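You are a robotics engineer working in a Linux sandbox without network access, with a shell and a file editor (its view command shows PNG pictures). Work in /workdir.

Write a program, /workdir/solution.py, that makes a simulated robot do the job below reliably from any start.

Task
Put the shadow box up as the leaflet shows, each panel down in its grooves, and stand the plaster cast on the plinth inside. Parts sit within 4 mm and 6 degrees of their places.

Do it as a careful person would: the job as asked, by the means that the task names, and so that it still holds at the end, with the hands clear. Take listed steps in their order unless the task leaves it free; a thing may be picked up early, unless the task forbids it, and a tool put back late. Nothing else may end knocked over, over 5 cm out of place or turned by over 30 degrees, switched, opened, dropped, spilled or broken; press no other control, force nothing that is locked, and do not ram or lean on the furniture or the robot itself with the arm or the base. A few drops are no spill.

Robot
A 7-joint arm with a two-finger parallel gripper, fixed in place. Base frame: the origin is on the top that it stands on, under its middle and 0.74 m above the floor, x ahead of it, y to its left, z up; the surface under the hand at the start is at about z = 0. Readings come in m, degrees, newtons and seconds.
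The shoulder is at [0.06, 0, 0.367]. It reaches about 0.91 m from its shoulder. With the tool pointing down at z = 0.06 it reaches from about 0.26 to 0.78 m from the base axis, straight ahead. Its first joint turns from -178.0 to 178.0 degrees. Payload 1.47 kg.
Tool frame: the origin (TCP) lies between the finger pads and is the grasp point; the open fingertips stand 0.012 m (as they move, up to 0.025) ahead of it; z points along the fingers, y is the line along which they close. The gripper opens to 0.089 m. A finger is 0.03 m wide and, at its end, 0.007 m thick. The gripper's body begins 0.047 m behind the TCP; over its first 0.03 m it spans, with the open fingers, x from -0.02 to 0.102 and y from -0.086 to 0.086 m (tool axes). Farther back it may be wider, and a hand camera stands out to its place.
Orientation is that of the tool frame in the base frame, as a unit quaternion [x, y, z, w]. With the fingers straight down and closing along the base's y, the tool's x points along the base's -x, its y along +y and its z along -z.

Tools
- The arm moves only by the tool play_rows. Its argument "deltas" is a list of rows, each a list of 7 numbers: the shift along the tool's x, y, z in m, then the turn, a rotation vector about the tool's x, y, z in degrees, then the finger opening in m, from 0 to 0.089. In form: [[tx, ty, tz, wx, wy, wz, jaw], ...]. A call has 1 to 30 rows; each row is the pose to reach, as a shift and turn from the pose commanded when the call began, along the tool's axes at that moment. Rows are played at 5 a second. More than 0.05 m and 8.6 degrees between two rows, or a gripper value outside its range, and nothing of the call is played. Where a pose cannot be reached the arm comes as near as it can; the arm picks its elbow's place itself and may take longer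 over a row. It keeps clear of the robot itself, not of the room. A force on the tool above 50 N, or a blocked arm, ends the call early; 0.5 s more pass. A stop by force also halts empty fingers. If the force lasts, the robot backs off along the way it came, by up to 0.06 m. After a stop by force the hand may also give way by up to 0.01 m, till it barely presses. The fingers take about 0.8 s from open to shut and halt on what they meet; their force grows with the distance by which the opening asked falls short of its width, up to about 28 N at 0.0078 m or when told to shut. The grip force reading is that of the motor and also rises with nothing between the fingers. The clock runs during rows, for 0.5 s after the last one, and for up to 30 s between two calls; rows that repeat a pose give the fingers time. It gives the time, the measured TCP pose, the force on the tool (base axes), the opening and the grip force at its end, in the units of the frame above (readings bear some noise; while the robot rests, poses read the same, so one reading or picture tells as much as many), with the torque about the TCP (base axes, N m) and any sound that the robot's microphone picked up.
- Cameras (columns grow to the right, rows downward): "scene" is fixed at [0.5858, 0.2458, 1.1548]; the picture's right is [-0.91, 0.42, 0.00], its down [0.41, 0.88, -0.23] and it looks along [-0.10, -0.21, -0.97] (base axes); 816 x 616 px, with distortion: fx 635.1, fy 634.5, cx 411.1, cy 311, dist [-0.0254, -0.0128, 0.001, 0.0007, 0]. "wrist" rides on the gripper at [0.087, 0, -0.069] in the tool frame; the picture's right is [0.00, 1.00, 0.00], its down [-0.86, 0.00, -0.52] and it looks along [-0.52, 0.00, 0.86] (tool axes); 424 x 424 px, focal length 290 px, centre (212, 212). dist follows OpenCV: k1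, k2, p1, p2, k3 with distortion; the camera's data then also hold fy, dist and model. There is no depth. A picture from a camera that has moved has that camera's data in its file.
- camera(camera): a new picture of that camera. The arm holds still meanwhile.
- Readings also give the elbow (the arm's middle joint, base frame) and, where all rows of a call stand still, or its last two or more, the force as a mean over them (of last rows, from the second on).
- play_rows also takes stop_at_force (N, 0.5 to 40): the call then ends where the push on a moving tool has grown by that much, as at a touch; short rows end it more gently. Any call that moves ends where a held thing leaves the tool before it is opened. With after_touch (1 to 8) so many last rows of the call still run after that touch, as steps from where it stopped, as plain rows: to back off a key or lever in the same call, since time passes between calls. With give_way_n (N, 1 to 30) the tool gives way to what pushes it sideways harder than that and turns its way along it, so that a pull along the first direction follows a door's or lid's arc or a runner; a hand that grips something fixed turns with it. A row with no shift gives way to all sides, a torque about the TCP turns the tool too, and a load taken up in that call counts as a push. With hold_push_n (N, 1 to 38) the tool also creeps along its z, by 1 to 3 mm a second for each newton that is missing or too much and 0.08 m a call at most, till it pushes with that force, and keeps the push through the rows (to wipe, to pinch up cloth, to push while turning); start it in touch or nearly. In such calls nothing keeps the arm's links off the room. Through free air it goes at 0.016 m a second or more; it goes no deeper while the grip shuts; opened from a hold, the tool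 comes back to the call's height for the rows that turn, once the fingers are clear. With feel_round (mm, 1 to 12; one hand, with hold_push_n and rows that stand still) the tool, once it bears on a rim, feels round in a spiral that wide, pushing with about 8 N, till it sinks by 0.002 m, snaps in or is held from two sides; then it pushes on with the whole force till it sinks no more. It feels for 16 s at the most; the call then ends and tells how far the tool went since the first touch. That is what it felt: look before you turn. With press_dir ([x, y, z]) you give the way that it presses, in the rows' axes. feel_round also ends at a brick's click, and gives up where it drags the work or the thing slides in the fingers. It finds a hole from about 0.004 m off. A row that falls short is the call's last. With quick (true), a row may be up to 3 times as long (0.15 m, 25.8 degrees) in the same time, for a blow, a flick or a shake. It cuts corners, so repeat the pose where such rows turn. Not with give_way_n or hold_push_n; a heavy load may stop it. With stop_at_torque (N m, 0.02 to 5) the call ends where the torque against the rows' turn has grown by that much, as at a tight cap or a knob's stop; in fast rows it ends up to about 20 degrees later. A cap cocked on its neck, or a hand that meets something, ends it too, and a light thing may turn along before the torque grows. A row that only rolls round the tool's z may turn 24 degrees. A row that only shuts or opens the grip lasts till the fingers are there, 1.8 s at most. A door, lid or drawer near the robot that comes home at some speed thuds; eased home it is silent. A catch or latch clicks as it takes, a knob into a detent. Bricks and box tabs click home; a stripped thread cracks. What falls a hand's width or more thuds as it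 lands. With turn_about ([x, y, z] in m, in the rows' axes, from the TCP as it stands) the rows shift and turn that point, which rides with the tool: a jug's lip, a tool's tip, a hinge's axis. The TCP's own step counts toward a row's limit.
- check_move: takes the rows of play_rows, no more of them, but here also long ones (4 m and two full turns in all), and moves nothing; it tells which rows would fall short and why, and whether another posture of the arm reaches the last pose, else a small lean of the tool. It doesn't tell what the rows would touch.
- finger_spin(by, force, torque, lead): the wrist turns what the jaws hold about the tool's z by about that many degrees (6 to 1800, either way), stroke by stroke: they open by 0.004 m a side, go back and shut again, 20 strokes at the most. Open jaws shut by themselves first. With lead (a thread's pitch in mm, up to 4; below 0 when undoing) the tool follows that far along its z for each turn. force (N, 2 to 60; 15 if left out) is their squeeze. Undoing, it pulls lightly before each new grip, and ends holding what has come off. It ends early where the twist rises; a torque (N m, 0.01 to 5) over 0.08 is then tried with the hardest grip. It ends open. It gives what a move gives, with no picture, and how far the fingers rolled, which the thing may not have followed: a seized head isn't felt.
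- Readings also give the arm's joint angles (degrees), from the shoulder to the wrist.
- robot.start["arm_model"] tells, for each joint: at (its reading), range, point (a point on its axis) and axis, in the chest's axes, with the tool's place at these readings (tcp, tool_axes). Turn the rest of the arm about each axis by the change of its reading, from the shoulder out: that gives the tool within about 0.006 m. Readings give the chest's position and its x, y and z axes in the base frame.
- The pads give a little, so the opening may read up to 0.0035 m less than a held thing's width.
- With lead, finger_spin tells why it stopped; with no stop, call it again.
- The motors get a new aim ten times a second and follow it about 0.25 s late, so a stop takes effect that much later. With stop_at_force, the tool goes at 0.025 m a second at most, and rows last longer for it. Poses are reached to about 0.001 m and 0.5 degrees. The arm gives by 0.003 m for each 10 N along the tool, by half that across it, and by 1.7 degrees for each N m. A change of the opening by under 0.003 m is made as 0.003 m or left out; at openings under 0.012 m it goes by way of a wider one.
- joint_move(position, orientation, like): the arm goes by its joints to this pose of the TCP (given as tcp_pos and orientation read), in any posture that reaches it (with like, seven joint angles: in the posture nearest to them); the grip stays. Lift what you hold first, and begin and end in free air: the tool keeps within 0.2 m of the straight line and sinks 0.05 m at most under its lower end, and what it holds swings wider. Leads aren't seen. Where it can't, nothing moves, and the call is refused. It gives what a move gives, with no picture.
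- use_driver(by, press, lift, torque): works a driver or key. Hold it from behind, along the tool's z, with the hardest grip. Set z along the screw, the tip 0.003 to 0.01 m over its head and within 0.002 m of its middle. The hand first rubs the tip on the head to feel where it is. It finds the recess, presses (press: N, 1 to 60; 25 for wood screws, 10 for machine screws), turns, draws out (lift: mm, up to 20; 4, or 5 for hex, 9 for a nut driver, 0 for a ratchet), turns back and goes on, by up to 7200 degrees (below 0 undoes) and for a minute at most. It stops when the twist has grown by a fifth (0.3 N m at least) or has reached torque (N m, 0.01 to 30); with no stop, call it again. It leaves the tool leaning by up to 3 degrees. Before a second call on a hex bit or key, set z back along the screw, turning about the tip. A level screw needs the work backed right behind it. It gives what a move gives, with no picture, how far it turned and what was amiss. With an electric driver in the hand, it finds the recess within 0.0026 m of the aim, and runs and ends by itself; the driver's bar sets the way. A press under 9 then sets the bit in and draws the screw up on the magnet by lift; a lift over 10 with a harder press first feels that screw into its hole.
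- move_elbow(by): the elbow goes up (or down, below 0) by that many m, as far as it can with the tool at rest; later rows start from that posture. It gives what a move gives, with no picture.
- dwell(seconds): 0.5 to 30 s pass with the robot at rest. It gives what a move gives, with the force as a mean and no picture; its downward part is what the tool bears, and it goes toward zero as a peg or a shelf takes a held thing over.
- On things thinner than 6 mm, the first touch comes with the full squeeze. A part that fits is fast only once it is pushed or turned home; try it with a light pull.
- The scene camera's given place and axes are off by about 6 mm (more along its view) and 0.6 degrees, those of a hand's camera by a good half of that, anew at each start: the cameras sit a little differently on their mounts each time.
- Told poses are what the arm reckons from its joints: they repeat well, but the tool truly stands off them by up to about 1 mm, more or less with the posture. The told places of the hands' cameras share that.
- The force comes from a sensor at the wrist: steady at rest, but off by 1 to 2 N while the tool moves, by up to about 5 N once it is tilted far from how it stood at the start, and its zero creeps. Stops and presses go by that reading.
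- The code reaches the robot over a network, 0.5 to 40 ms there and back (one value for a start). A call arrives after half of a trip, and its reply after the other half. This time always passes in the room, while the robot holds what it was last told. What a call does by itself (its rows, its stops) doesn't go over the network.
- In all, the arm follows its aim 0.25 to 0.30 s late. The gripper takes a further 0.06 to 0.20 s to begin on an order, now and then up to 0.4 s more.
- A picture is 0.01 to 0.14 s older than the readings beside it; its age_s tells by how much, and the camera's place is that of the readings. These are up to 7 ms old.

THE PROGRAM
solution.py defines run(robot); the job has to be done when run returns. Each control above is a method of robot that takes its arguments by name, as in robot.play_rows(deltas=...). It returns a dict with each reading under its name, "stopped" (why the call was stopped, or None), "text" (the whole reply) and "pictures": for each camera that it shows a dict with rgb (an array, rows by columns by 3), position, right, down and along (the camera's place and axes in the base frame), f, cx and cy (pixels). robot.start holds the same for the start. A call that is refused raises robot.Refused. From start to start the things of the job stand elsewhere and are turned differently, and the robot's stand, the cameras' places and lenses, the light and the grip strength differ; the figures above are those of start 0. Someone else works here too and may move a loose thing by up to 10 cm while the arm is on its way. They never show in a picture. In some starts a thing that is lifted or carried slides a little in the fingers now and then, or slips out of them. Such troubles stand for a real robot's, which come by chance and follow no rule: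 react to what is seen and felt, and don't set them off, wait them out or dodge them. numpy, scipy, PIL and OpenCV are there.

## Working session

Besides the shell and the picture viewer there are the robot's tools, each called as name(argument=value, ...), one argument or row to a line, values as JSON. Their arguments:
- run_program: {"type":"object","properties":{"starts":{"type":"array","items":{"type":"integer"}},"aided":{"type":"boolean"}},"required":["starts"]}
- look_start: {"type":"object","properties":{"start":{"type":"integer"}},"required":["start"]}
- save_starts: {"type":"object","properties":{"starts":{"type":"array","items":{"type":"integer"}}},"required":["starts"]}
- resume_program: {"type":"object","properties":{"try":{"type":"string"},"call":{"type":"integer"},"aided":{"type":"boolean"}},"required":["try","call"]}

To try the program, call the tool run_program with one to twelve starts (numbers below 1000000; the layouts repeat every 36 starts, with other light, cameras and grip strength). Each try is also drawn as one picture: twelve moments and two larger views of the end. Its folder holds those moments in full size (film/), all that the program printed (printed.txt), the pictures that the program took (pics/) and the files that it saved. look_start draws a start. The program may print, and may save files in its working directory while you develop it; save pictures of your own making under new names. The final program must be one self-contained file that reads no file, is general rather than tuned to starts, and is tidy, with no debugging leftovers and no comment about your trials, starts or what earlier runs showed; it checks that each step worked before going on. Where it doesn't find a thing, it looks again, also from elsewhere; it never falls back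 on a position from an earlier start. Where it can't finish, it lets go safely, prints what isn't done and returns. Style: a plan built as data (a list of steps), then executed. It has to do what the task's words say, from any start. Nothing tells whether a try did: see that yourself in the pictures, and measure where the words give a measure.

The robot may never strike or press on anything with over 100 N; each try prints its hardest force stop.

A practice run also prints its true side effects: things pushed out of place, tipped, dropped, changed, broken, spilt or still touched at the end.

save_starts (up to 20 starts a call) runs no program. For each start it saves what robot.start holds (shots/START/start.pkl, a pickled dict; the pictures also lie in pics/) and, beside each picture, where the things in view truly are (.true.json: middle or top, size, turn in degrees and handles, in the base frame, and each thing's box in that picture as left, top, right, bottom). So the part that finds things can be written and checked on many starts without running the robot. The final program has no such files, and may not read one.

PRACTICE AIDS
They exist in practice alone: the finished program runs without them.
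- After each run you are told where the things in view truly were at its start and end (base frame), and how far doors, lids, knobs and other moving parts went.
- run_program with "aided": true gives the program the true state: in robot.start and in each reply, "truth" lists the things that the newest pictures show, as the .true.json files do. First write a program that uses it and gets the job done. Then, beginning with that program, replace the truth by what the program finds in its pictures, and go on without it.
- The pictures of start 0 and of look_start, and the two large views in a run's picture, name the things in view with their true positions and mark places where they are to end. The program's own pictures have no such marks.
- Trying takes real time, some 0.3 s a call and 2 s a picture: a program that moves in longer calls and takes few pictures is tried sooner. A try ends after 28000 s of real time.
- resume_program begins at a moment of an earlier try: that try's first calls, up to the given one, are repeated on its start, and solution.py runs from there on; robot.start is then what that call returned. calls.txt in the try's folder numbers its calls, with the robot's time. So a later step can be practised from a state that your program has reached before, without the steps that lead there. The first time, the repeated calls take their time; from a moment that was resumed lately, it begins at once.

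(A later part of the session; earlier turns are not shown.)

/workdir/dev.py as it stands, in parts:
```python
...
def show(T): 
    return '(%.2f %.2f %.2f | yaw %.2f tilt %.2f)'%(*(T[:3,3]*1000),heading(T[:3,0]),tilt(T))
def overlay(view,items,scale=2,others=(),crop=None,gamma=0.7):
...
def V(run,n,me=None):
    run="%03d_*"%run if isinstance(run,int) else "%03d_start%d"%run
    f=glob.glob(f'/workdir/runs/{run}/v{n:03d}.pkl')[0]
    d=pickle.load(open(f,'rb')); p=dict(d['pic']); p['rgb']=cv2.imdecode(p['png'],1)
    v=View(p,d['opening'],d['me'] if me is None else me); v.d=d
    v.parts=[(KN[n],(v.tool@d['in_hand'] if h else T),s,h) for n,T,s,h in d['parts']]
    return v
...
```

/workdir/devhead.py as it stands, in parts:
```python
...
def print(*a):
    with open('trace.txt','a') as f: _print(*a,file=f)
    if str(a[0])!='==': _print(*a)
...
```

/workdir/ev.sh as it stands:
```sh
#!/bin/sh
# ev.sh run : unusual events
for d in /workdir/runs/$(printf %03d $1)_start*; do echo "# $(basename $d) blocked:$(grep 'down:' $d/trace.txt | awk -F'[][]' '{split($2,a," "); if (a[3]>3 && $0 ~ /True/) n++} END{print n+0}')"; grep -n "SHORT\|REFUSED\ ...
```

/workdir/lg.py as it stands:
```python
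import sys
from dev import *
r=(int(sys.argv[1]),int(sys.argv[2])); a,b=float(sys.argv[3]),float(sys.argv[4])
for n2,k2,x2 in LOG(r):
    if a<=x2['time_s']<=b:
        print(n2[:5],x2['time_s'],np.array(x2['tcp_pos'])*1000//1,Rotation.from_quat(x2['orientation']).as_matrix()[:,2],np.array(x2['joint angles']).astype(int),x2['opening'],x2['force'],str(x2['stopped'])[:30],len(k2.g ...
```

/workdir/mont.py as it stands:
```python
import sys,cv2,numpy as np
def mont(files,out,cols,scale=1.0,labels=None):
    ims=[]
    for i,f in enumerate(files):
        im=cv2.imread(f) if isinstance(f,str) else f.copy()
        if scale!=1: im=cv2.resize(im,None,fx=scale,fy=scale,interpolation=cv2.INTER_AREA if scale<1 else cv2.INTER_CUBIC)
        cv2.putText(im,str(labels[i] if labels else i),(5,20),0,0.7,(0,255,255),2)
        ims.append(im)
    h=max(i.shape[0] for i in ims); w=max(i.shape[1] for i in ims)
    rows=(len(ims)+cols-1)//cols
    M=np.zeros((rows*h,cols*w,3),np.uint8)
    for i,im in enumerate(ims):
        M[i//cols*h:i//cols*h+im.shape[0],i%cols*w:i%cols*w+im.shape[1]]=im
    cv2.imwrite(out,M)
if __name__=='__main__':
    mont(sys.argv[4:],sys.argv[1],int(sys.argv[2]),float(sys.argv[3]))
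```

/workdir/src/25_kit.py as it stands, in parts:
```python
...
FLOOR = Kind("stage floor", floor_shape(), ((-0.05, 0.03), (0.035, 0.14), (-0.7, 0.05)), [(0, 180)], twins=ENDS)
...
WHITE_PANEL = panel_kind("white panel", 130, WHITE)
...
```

View /workdir/runs/047_start318/film.png

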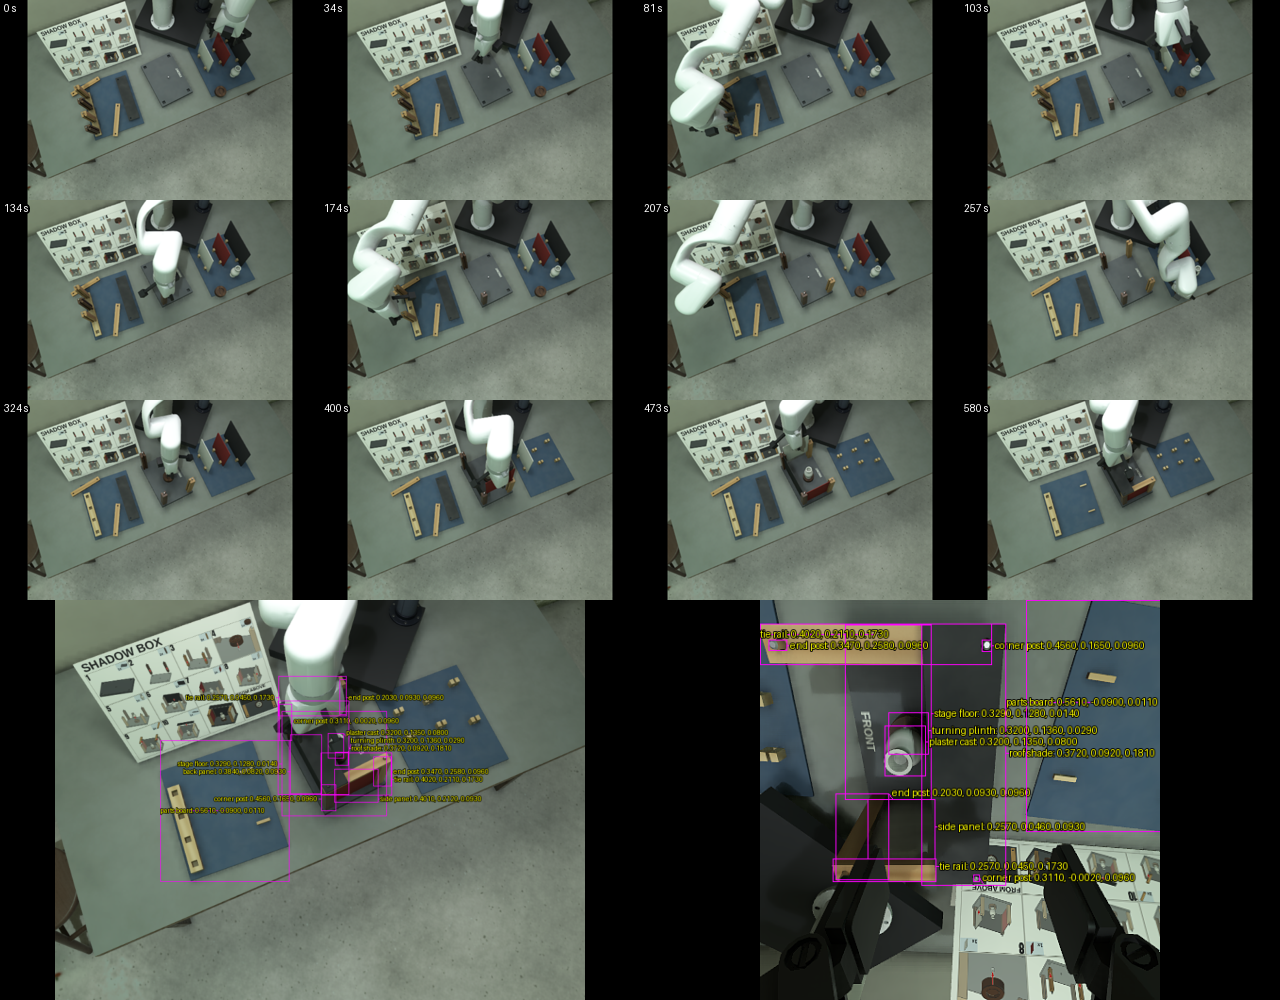

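run_program(
  starts=[324,325,326,327,328,329],
  aided=true,
)

```text
start 324: the program ran to its end; ended at 473 s after 281 calls; force stops 0; side effects: none; picture: runs/048_start324/film.png
truly, at the start (base frame, m): stage floor middle [0.412, 0.066, 0.014], turned 59.0 degrees; corner post middle [0.797, -0.126, 0.099], turned 136.0 degrees; corner post middle [0.707, -0.219, 0.099], turned 136.0 degrees; end post middle [0.752, -0.173, 0.099], turned 136.0 degrees; end post middle [0.661, -0.265, 0.099], turned 136.0 degrees; back panel middle [0.104, 0.353, 0.083], turned -137.0 degrees; side panel middle [0.166, 0.287, 0.083], turned -137.0 degrees; side panel middle [0.227, 0.221, 0.083], turned -137.0 degrees; tie rail middle [0.7, -0.138, 0.011], turned 46.0 degrees; tie rail middle [0.643, -0.115, 0.011], turned -134.0 degrees; roof shade middle [0.575, -0.076, 0.017], turned -134.0 degrees; turning plinth middle [0.35, 0.37, 0.017], turned 143.0 degrees; plaster cast middle [0.222, 0.497, 0.052], turned 5.0 degrees; leaflet middle [0.289, -0.328, 0.133], turned 134.0 degrees; parts board middle [0.639, -0.139, 0.011], turned 136.0 degrees
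truly, at the end (base frame, m): stage floor middle [0.412, 0.066, 0.014], turned 59.0 degrees; corner post middle [0.406, 0.198, 0.096], turned -30.0 degrees; corner post middle [0.293, 0.009, 0.096], turned 59.0 degrees; end post middle [0.53, 0.124, 0.096], turned -121.0 degrees; end post middle [0.418, -0.065, 0.096], turned -121.0 degrees; back panel middle [0.35, 0.104, 0.093], turned -121.0 degrees; side panel middle [0.356, -0.029, 0.093], turned 149.0 degrees; side panel middle [0.469, 0.161, 0.093], turned -31.0 degrees; tie rail middle [0.469, 0.161, 0.173], turned 149.0 degrees; tie rail middle [0.356, -0.028, 0.173], turned 149.0 degrees; roof shade middle [0.364, 0.096, 0.181], turned 59.0 degrees; turning plinth middle [0.422, 0.06, 0.029], turned 20.0 degrees; plaster cast middle [0.422, 0.06, 0.08], turned 65.0 degrees; parts board middle [0.193, 0.316, 0.014], turned 133.0 degrees

start 325: the program ran to its end; ended at 533 s after 308 calls; force stops 0; side effects: none; picture: runs/048_start325/film.png
truly, at the start (base frame, m): stage floor middle [0.434, 0.099, 0.014], turned 112.0 degrees; corner post middle [0.794, -0.132, 0.099], turned 138.0 degrees; corner post middle [0.707, -0.229, 0.099], turned 138.0 degrees; end post middle [0.751, -0.181, 0.099], turned 138.0 degrees; end post middle [0.664, -0.277, 0.099], turned 138.0 degrees; back panel middle [0.121, 0.366, 0.083], turned -134.0 degrees; side panel middle [0.186, 0.304, 0.083], turned -134.0 degrees; side panel middle [0.251, 0.242, 0.083], turned -134.0 degrees; tie rail middle [0.705, -0.172, 0.011], turned -130.0 degrees; tie rail middle [0.741, -0.022, 0.009], turned -31.0 degrees; roof shade middle [0.57, -0.092, 0.017], turned -132.0 degrees; turning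 plinth middle [0.244, 0.49, 0.017], turned 126.0 degrees; plaster cast middle [0.274, 0.397, 0.052], turned 47.0 degrees; parts board middle [0.637, -0.152, 0.011], turned 138.0 degrees; leaflet middle [0.35, -0.337, 0.133], turned 119.0 degrees
truly, at the end (base frame, m): stage floor middle [0.434, 0.099, 0.014], turned 112.0 degrees; corner post middle [0.325, 0.173, 0.096], turned 22.0 degrees; corner post middle [0.408, -0.03, 0.096], turned 113.0 degrees; end post middle [0.458, 0.228, 0.096], turned -68.0 degrees; end post middle [0.542, 0.024, 0.096], turned -67.0 degrees; back panel middle [0.367, 0.071, 0.093], turned -68.0 degrees; side panel middle [0.476, -0.003, 0.093], turned -158.0 degrees; side panel middle [0.393, 0.201, 0.093], turned -158.0 degrees; tie rail middle [0.392, 0.2, 0.173], turned -158.0 degrees; tie rail middle [0.475, -0.003, 0.173], turned -157.0 degrees; roof shade middle [0.382, 0.078, 0.181], turned 112.0 degrees; turning plinth middle [0.445, 0.103, 0.029], turned 13.0 degrees; plaster cast middle [0.445, 0.103, 0.08], turned 159.0 degrees; parts board middle [0.215, 0.332, 0.014], turned 136.0 degrees

start 326: the program ran to its end; ended at 486 s after 284 calls; force stops 0; side effects: none; picture: runs/048_start326/film.png
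truly, at the start (base frame, m): stage floor middle [0.431, 0.097, 0.014], turned 133.0 degrees; corner post middle [0.78, -0.105, 0.099], turned 140.0 degrees; corner post middle [0.696, -0.204, 0.099], turned 140.0 degrees; end post middle [0.738, -0.155, 0.099], turned 140.0 degrees; end post middle [0.653, -0.254, 0.099], turned 140.0 degrees; back panel middle [0.111, 0.341, 0.083], turned -132.0 degrees; side panel middle [0.178, 0.281, 0.083], turned -132.0 degrees; side panel middle [0.245, 0.221, 0.083], turned -132.0 degrees; tie rail middle [0.561, -0.256, 0.011], turned -39.0 degrees; tie rail middle [0.662, -0.089, 0.011], turned 58.0 degrees; roof shade middle [0.555, -0.071, 0.017], turned -130.0 degrees; turning plinth middle [0.311, 0.421, 0.017], turned -15.0 degrees; plaster cast middle [0.229, 0.477, 0.052], turned 86.0 degrees; parts board middle [0.203, 0.312, 0.014], turned 138.0 degrees
truly, at the end (base frame, m): stage floor middle [0.431, 0.097, 0.014], turned 133.0 degrees; corner post middle [0.303, 0.129, 0.096], turned 42.0 degrees; corner post middle [0.452, -0.033, 0.096], turned 133.0 degrees; end post middle [0.558, 0.065, 0.096], turned -47.0 degrees; end post middle [0.409, 0.227, 0.096], turned -47.0 degrees; side panel middle [0.505, 0.017, 0.093], turned 43.0 degrees; side panel middle [0.357, 0.178, 0.093], turned -137.0 degrees; tie rail middle [0.356, 0.178, 0.173], turned 43.0 degrees; tie rail middle [0.505, 0.016, 0.173], turned -137.0 degrees; roof shade middle [0.391, 0.059, 0.181], turned 133.0 degrees; turning plinth middle [0.44, 0.105, 0.029], turned -61.0 degrees; plaster cast middle [0.44, 0.106, 0.08], turned -140.0 degrees; parts board middle [0.203, 0.312, 0.014], turned 138.0 degrees; leaflet middle [0.308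, -0.301, 0.133], turned 147.0 degrees

start 327: the program ran to its end; ended at 537 s after 309 calls; force stops 0; side effects: none; picture: runs/048_start327/film.png
truly, at the start (base frame, m): stage floor middle [0.348, -0.23, 0.014], turned 94.0 degrees; corner post middle [0.455, -0.639, 0.099], turned 93.0 degrees; corner post middle [0.325, -0.647, 0.099], turned 93.0 degrees; end post middle [0.39, -0.643, 0.099], turned 93.0 degrees; end post middle [0.26, -0.651, 0.099], turned 93.0 degrees; back panel middle [0.315, 0.158, 0.083], turned 180.0 degrees; side panel middle [0.315, 0.068, 0.083], turned 180.0 degrees; side panel middle [0.315, -0.022, 0.083], turned 180.0 degrees; tie rail middle [0.324, -0.589, 0.011], turned 2.0 degrees; tie rail middle [0.402, -0.518, 0.011], turned 171.0 degrees; roof shade middle [0.324, -0.453, 0.017], turned -177.0 degrees; turning plinth middle [0.494, -0.07, 0.016], turned 179.0 degrees; plaster cast middle [0.493, 0.163, 0.052], turned -102.0 degrees; leaflet middle [-0.023, -0.434, 0.133], turned 90.0 degrees; parts board middle [0.329, -0.542, 0.011], turned 93.0 degrees
truly, at the end (base frame, m): stage floor middle [0.348, -0.23, 0.014], turned 94.0 degrees; corner post middle [0.268, -0.125, 0.096], turned 4.0 degrees; corner post middle [0.284, -0.345, 0.096], turned 95.0 degrees; end post middle [0.412, -0.114, 0.096], turned -86.0 degrees; end post middle [0.428, -0.334, 0.096], turned -86.0 degrees; back panel middle [0.276, -0.235, 0.093], turned 94.0 degrees; side panel middle [0.356, -0.339, 0.093], turned 4.0 degrees; tie rail middle [0.34, -0.12, 0.173], turned -176.0 degrees; tie rail middle [0.356, -0.339, 0.173], turned -176.0 degrees; roof shade middle [0.292, -0.233, 0.181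], turned 94.0 degrees; turning plinth middle [0.36, -0.228, 0.029], turned -3.0 degrees; plaster cast middle [0.361, -0.229, 0.08], turned -8.0 degrees; parts board middle [0.355, 0.07, 0.014], turned 90.0 degrees
back panel: the back panel slipped out of the fingers

start 328: the program ran to its end; ended at 648 s after 400 calls; force stops 0; side effects: none; picture: runs/048_start328/film.png
truly, at the start (base frame, m): stage floor middle [0.339, -0.246, 0.014], turned 12.0 degrees; corner post middle [0.459, -0.667, 0.099], turned 82.0 degrees; corner post middle [0.33, -0.649, 0.099], turned 82.0 degrees; end post middle [0.395, -0.658, 0.099], turned 82.0 degrees; end post middle [0.266, -0.639, 0.099], turned 82.0 degrees; back panel middle [0.327, 0.139, 0.083], turned 178.0 degrees; side panel middle [0.324, 0.049, 0.083], turned 178.0 degrees; side panel middle [0.322, -0.041, 0.083], turned 178.0 degrees; tie rail middle [0.201, -0.657, 0.011], turned -82.0 degrees; tie rail middle [0.335, -0.578, 0.011], turned -180.0 degrees; roof shade middle [0.368, -0.458, 0.017], turned 172.0 degrees; turning plinth middle [0.485, 0.055, 0.017], turned -39.0 degrees; plaster cast middle [0.508, 0.161, 0.052], turned -72.0 degrees; parts board middle [0.364, 0.05, 0.014], turned 88.0 degrees
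truly, at the end (base frame, m): stage floor middle [0.339, -0.246, 0.014], turned 12.0 degrees; corner post middle [0.432, -0.152, 0.096], turned -79.0 degrees; corner post middle [0.216, -0.198, 0.096], turned 13.0 degrees; end post middle [0.462, -0.293, 0.096], turned -168.0 degrees; end post middle [0.247, -0.339, 0.096], turned -168.0 degrees; back panel middle [0.324, -0.175, 0.093], turned -168.0 degrees; side panel middle [0.232, -0.269, 0.093], turned 102.0 degrees; side panel middle [0.446, -0.224, 0.093], turned -78.0 degrees; tie rail middle [0.232, -0.269, 0.173], turned 102.0 degrees; roof shade middle [0.368, -0.458, 0.017], turned 172.0 degrees; turning plinth middle [0.341, -0.258, 0.029], turned 48.0 degrees; plaster cast middle [0.342, -0.258, 0.08], turned -62.0 degrees; parts board middle [0.355, -0.547, 0.011], turned 82.0 degrees; leaflet middle [0.001, -0.459, 0.133], turned 101.0 degrees
right tie rail: the tie rail slipped out of the fingers
right tie rail: the fingers missed the tie rail
right tie rail: the tie rail has been moved
right tie rail: the fingers missed the tie rail
right tie rail: the tie rail isn't where it was
right tie rail: the fingers missed the tie rail
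right tie rail: the arm was stopped: the arm fell short
stopped: the right tie rail couldn't be fitted
while letting go: the arm was stopped: the arm fell short
not done: right tie rail
not done: roof shade

start 329: the program ran to its end; ended at 486 s after 283 calls; force stops 0; side effects: none; picture: runs/048_start329/film.png
truly, at the start (base frame, m): stage floor middle [0.383, -0.239, 0.014], turned -172.0 degrees; corner post middle [0.451, -0.616, 0.099], turned 94.0 degrees; corner post middle [0.321, -0.624, 0.099], turned 94.0 degrees; end post middle [0.386, -0.62, 0.099], turned 94.0 degrees; end post middle [0.256, -0.628, 0.099], turned 94.0 degrees; back panel middle [0.32, 0.151, 0.083], turned 179.0 degrees; side panel middle [0.318, 0.061, 0.083], turned 179.0 degrees; side panel middle [0.316, -0.029, 0.083], turned 179.0 degrees; tie rail middle [0.347, -0.56, 0.011], turned -176.0 degrees; tie rail middle [0.208, -0.641, 0.011], turned 98.0 degrees; roof shade middle [0.319, -0.429, 0.017], turned -176.0 degrees; turning plinth middle [0.523, -0.026, 0.015], turned -78.0 degrees; plaster cast middle [0.44, 0.066, 0.052], turned 124.0 degrees; parts board middle [0.358, 0.062, 0.014], turned 89.0 degrees
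truly, at the end (base frame, m): stage floor middle [0.383, -0.239, 0.014], turned -172.0 degrees; corner post middle [0.285, -0.327, 0.096], turned 99.0 degrees; corner post middle [0.503, -0.294, 0.096], turned -172.0 degrees; end post middle [0.263, -0.184, 0.096], turned 9.0 degrees; end post middle [0.481, -0.151, 0.096], turned 9.0 degrees; back panel middle [0.394, -0.311, 0.093], turned 8.0 degrees; side panel middle [0.492, -0.224, 0.093], turned 99.0 degrees; tie rail middle [0.493, -0.223, 0.173], turned 99.0 degrees; tie rail middle [0.274, -0.255, 0.173], turned -82.0 degrees; roof shade middle [0.392, -0.295, 0.181], turned -172.0 degrees; turning plinth middle [0.381, -0.227, 0.029], turned 130.0 degrees; plaster cast middle [0.381, -0.227, 0.08], turned -32.0 degrees; parts board middle [0.325, -0.519, 0.011], turned 94.0 degrees
```

```bash
cd /workdir; ./ev.sh 48 150; sed -n '/LOST/,$p' runs/048_start328/trace.txt | grep -v "review\|^==" | cut -c1-170 | head -60; ls runs/048_start328 | grep -v "^v[0-9]"
```

```text
# 048_start324 blocked:0
# 048_start325 blocked:1
203:  t443 v57 drag: [ 704.27 -171.52 40.34 155.88 90. 0. ] [-19.15  16.07   0.  ]
# 048_start326 blocked:0
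# 048_start327 blocked:0
135:  t303 v40 LOST: time_s: 303.0; tcp_pos: [0.3598, 0.1244, 0.246]; orientation: [0.998, -0.054, 0.0, -0.014]; force: [0.1, 0.2, -0.5]; wrist_torque
136:back panel: the back panel slipped out of the fingers
# 048_start328 blocked:0
192:  t427 v56 LOST: time_s: 426.6; tcp_pos: [0.4421, -0.2345, 0.2616]; orientation: [0.779, -0.627, 0.0, 0.0]; force: [0.1, 1.5, 0.3]; wrist_torque: 
193:right tie rail: the tie rail slipped out of the fingers
215:right tie rail: the fingers missed the tie rail
227:right tie rail: the tie rail has been moved
241:right tie rail: the fingers missed the tie rail
264:right tie rail: the tie rail isn't where it was
278:right tie rail: the fingers missed the tie rail
280:right tie rail: the arm was stopped: the arm fell short
281:stopped: the right tie rail couldn't be fitted
282:while letting go: the arm was stopped: the arm fell short
283:not done: right tie rail
284:not done: roof shade
# 048_start329 blocked:0
  t427 v56 LOST: time_s: 426.6; tcp_pos: [0.4421, -0.2345, 0.2616]; orientation: [0.779, -0.627, 0.0, 0.0]; force: [0.1, 1.5, 0.3]; wrist_torque: [-0.2, 0.02, 0.02]; open
right tie rail: the tie rail slipped out of the fingers
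  t433 v59 find: tie rail 1.0474 [ 429.44 -250.98 34.31 2.83 10.29 95.41]
  t433 v59    fit: share 0.85 sup 108 [ 429.46 -252.11 26.18 6.77 8.21 96.88]
  t449 v66 find: tie rail 1.5720 [ 324.47 -641.22 39.86 2.87 10.19 -9.51]
  t449 v66    fit: share 0.54 sup 121 [ 327.2 -648.57 35.79 5.64 8.93 -11.03]
  t469 v74 find: tie rail 1.6433 [ 385. -652.94 34.14 2.94 2.39 -7.1 ]
  t469 v74    fit: share 0.57 sup 198 [ 382.13 -650.86 30.94 -3.79 0.11 -8.02]
  t469 v74 choose: 3.1656 [-15. 0. 21. 180. 0. 0.] 0.0360 True
  t484 v75 still: share 0.58 sup 175 [ 2.19 -9.28 -0.38 -0.03 0.13 -0.05]
  t484 v75 pick: share 0.46 sup 271 [ 2.43 -2.33 -4.27 -2.51 0.32 -0.12]
  t488 v76 still: share 0.47 sup 186 [ 0.48 -0.15 -0.05 0.01 0.07 0. ]
  t488 v76 pick: share 0.36 sup 346 [ 0.77 0.2 -2.21 -0.24 1.76 0.22]
  t492 v77 still: share 0.42 sup 147 [ 0.03 -0.44 -0.02 0.02 0.06 0. ]
  t493 v77 grip: 0.0000 [0.3, 1.5, 2.4]
right tie rail: the fingers missed the tie rail
  t504 v80 find: tie rail 1.2233 [ 350.97 -650.23 34.26 -2.81 0.67 -8. ]
  t504 v80    fit: share 0.60 sup 149 [ 350.44 -647.37 34.95 -5.09 0.51 -7.97]
  t504 v80 choose: 0.8135 [ 0. 0. 17. 180. 0. 0.] 0.0360 True
  t513 v81 still: share 0.60 sup 152 [-6.39 -2.12 -0.14 0.04 0.05 -0.12]
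  t513 v81 pick: share 0.52 sup 309 [-1.95 -7.9 -8.31 1.2 0.01 -0.12]
  t513 v81 choose: 3.4541 [ 0. 0. 21. 180. 0. 0.] 0.0360 True
  t518 v82 still: share 0.48 sup 183 [-9.51 5.55 0.48 0.12 -0.04 -0.04]
right tie rail: the tie rail has been moved
  t528 v85 find: tie rail 1.2118 [ 347.35 -649.88 36.24 -0.23 2.04 -8.23]
  t528 v85    fit: share 0.50 sup 150 [ 348.47 -649.06 36.88 4.46 0.11 -8.13]
  t528 v85 choose: 0.5346 [ 0. 0. 17. 180. 0. 0.] 0.0360 True
  t537 v86 still: share 0.55 sup 151 [-2.88 -0.79 0.05 -0.15 -0.02 -0.01]
  t537 v86 pick: share 0.55 sup 250 [-4.79 -7.06 -3.89 1.35 1.4 -0.3 ]
  t541 v87 still: share 0.45 sup 187 [ 5.05 -0.24 0.05 -0.02 -0.28 0.09]
  t541 v87 pick: share 0.52 sup 404 [-0.71 -0.27 -0.5 -0.02 -0.15 0.04]
  t544 v88 still: share 0.50 sup 185 [-1.35 0.07 -0.16 0.01 0.07 -0.06]
  t546 v88 grip: 0.0000 [0.3, 0.7, 0.4]
right tie rail: the fingers missed the tie rail
  t557 v91 find: tie rail 1.2309 [ 367.86 -653.47 37.25 5.13 4.04 -10.7 ]
  t557 v91    fit: share 0.49 sup 108 [ 369.69 -658.82 27.97 7.53 5.62 -8.91]
  t572 v98 find: tie rail 1.6341 [ 334.61 -644.52 37.1 0.96 1.25 -8.16]
  t572 v98    fit: share 0.77 sup 95 [ 331.37 -650.07 26.84 3.58 0.04 -8.1 ]
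  t592 v106 find: tie rail 1.7370 [ 333.93 -648.47 34.03 -3.12 0.73 -8.05]
  t592 v106    fit: share 0.57 sup 188 [ 332.9 -644.08 33.75 -4.88 -0.3 -7.85]
  t592 v106 choose: 0.8337 [ 0. 0. 17. 0. 180. 0.] 0.0360 True
  t604 v107 still: share 0.55 sup 168 [-3.09 -2.61 -0.09 -0.04 -0.04 -0.34]
  t604 v107 pick: share 0.47 sup 179 [-3.07 -1.64 -6. -0.38 -2.54 -0.79]
  t604 v107 choose: 2.6738 [ 0. 0. 21. 180. 0. 0.] 0.0360 True
  t615 v108 still: share 0.55 sup 166 [ 2.24 -0.74 -0.29 0.01 -0.08 -0.01]
  t615 v108 pick: share 0.36 sup 145 [ 0.4 1.02 -1.66 1.79 -0.5 0.64]
  t618 v109 still: share 0.54 sup 152 [-1.53 -2.65 -0.08 0. 0.22 -0.67]
  t618 v109 pick: share 0.27 sup 669 [-0.52 -0.15 0.31 -0.14 0.43 -0.09]
right tie rail: the tie rail isn't where it was
  t626 v112 find: tie rail 1.2481 [ 337.72 -647.52 40.69 3.52 4.26 -8.62]
  t626 v112    fit: share 0.52 sup 127 [ 336.29 -652.86 35.29 4.6 1.76 -8.81]
  t626 v112 choose: 1.1739 [ 0. 0. 17. 0. 180. 0.] 0.0360 True
  t634 v113 still: share 0.46 sup 170 [-7.07 7.4 -0.83 0.02 0.05 0.8 ]
  t634 v113 pick: share 0.45 sup 287 [ 0.45 2.31 0.51 -0.17 2.2 0.21]
  t636 v114 still: share 0.46 sup 172 [-1.85 3.13 -0.52 -0.05 0.14 0.73]
  t636 v114 pick: share 0.36 sup 469 [ 0.34 -2.1 -3.37 -0.02 0.13 -0.22]
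  t640 v115 still: share 0.46 sup 176 [ 0.96 -0.67 -0.06 0.04 0.06 -0.25]
  t642 v115 grip: 0.0000 [0.1, 1.2, 0.5]
right tie rail: the fingers missed the tie rail
right tie rail: the arm was stopped: the arm fell short
calls.txt
film
film.png
log.pkl
pics
printed.txt
solution.py
trace.txt
```

View /workdir/runs/048_start328/film.png

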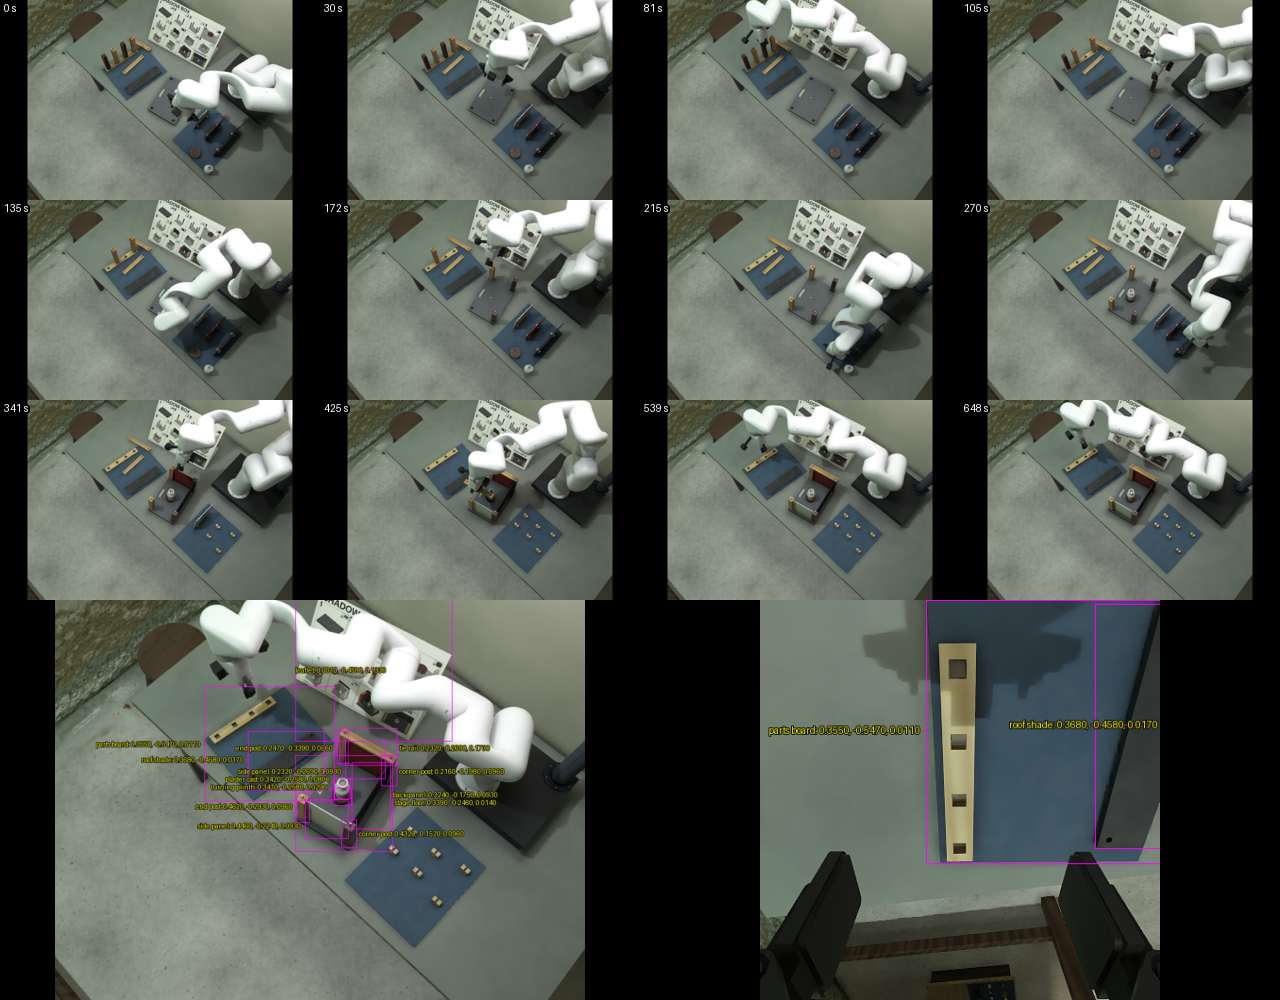

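```bash
cd /workdir; for d in runs/0[2-4]*_start*; do if [ -f $d/trace.txt ] && ! grep -q DROP $d/trace.txt; then grep -A1 "LOST" $d/trace.txt | sed 's/; orient.*//' | paste - - | cut -c1-170 | sed "s|^|$(basename $d)|"; fi; done; echo; for d in runs/0[2-4]*_start*; do [ -f $d/trace.txt ] && ! grep -q DROP $d/trace.txt && grep -q "== roof" $d/trace.txt && echo $d; done | wc -l
```

```text
031_start132  t352 v43 LOST: time_s: 351.6; tcp_pos: [0.3314, 0.2086, 0.2641]	back panel: the back panel slipped out of the fingers
031_start82  t425 v52 LOST: time_s: 424.7; tcp_pos: [0.6387, -0.0278, 0.2058]	left tie rail: the tie rail slipped out of the fingers
033_start168  t401 v48 LOST: time_s: 400.7; tcp_pos: [0.3174, 0.0685, 0.3348]	white panel: the white panel slipped out of the fingers
041_start229  t238 v35 LOST: time_s: 237.9; tcp_pos: [0.4525, 0.1099, 0.0894]	plinth: the plinth slipped out of the fingers
041_start231  t112 v18 LOST: time_s: 112.1; tcp_pos: [0.443, -0.5905, 0.3636]	back right post: the corner post slipped out of the fingers
041_start236  t500 v62 LOST: time_s: 499.7; tcp_pos: [0.1998, -0.5674, 0.0617]	right tie rail: the tie rail slipped out of the fingers
042_start239  t214 v28 LOST: time_s: 214.4; tcp_pos: [0.514, -0.3007, 0.2018]	front right post: the end post slipped out of the fingers
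042_start239--	  t653 v68 LOST: time_s: 652.8; tcp_pos: [0.4424, -0.0847, 0.15]
042_start239back panel: the back panel slipped out of the fingers	
044_start244  t376 v49 LOST: time_s: 376.4; tcp_pos: [0.3456, -0.0847, 0.2754]	white panel: the white panel slipped out of the fingers
044_start246  t190 v26 LOST: time_s: 190.0; tcp_pos: [0.2448, 0.0573, 0.2396]	front right post: the end post slipped out of the fingers
045_start281  t464 v66 LOST: time_s: 464.1; tcp_pos: [0.3258, -0.4287, 0.1755]	roof shade: the roof shade slipped out of the fingers
045_start281--	  t498 v72 LOST: time_s: 498.5; tcp_pos: [0.3373, -0.398, 0.2514]
045_start281roof shade: the roof shade slipped out of the fingers	
047_start318  t96 v14 LOST: time_s: 96.0; tcp_pos: [0.4563, 0.1647, 0.2071]	back left post: the corner post slipped out of the fingers
048_start327  t303 v40 LOST: time_s: 303.0; tcp_pos: [0.3598, 0.1244, 0.246]	back panel: the back panel slipped out of the fingers
048_start328  t427 v56 LOST: time_s: 426.6; tcp_pos: [0.4421, -0.2345, 0.2616]	right tie rail: the tie rail slipped out of the fingers

48
```

```bash
cd /workdir; export OMP_NUM_THREADS=1 OPENBLAS_NUM_THREADS=1; python - <<'EOF'
from dev import *
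ims=[]
for n in (57,58,59):
    v=V((48,328),n); print([(t['name'],t['centre'],t['tilt'],t['yaw']) for t in v.d['truth'] if 'rail' in t['name']])
    ims.append(overlay(v,[],scale=1))
cv2.imwrite('tmp/a.png',np.hstack(ims))
print([(k.name,show(T)) for k,T,s,h in v.parts if k in (FLOOR,WHITE_PANEL)])
EOF
python lg.py 48 328 415 430
```

```text
[('tie rail', [0.429, -0.252, 0.023], 0, -83.0), ('tie rail', [0.232, -0.269, 0.173], 0, 102.0)]
[('tie rail', [0.429, -0.252, 0.023], 0, -83.0), ('tie rail', [0.232, -0.269, 0.173], 0, 102.0)]
[('tie rail', [0.429, -0.252, 0.023], 0, -83.0), ('tie rail', [0.232, -0.269, 0.173], 0, 102.0)]
[('stage floor', '(339.61 -247.32 17.81 | yaw 12.21 tilt 0.02)'), ('white panel', '(447.08 -224.05 166.84 | yaw 102.21 tilt 0.02)')]
play_ 416.4 [ 202. -662.   36.] [-0.    0.04 -1.  ] [-77  67   0  59   0  55   3] 0.036 [-0.2, 1.2, 0.1] None 9
play_ 418.0 [ 202. -662.   36.] [-0.    0.04 -1.  ] [-77  67   0  59   0  55   3] 0.024 [-0.1, 1.3, 0.1] None 2
play_ 419.4 [ 201. -661.   65.] [-0.    0.04 -1.  ] [-77  63   0  61   0  57   3] 0.024 [0.1, 1.2, 0.0] None 4
play_ 425.5 [ 408. -294.  246.] [ 0.    0.01 -1.  ] [-47   3   7 126   0  50  38] 0.024 [0.5, 1.1, 0.5] None 23
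play_ 426.6 [ 442. -235.  261.] [ 0. -0. -1.] [-42   0  10 127   0  51  46] 0.0 [0.1, 1.5, 0.3] stopped in row 4: the held thi 5
play_ 427.9 [ 442. -235.  301.] [ 0. -0. -1.] [-42  -2  10 124   0  58  45] 0.0888 [0.1, 0.8, 0.2] None 1
joint 429.9 [ 314. -350.  460.] [ 0.39 -0.43 -0.82] [-56 -34   0 140   7  39 -11] 0.0888 [0.1, 1.0, 0.4] None 0
```

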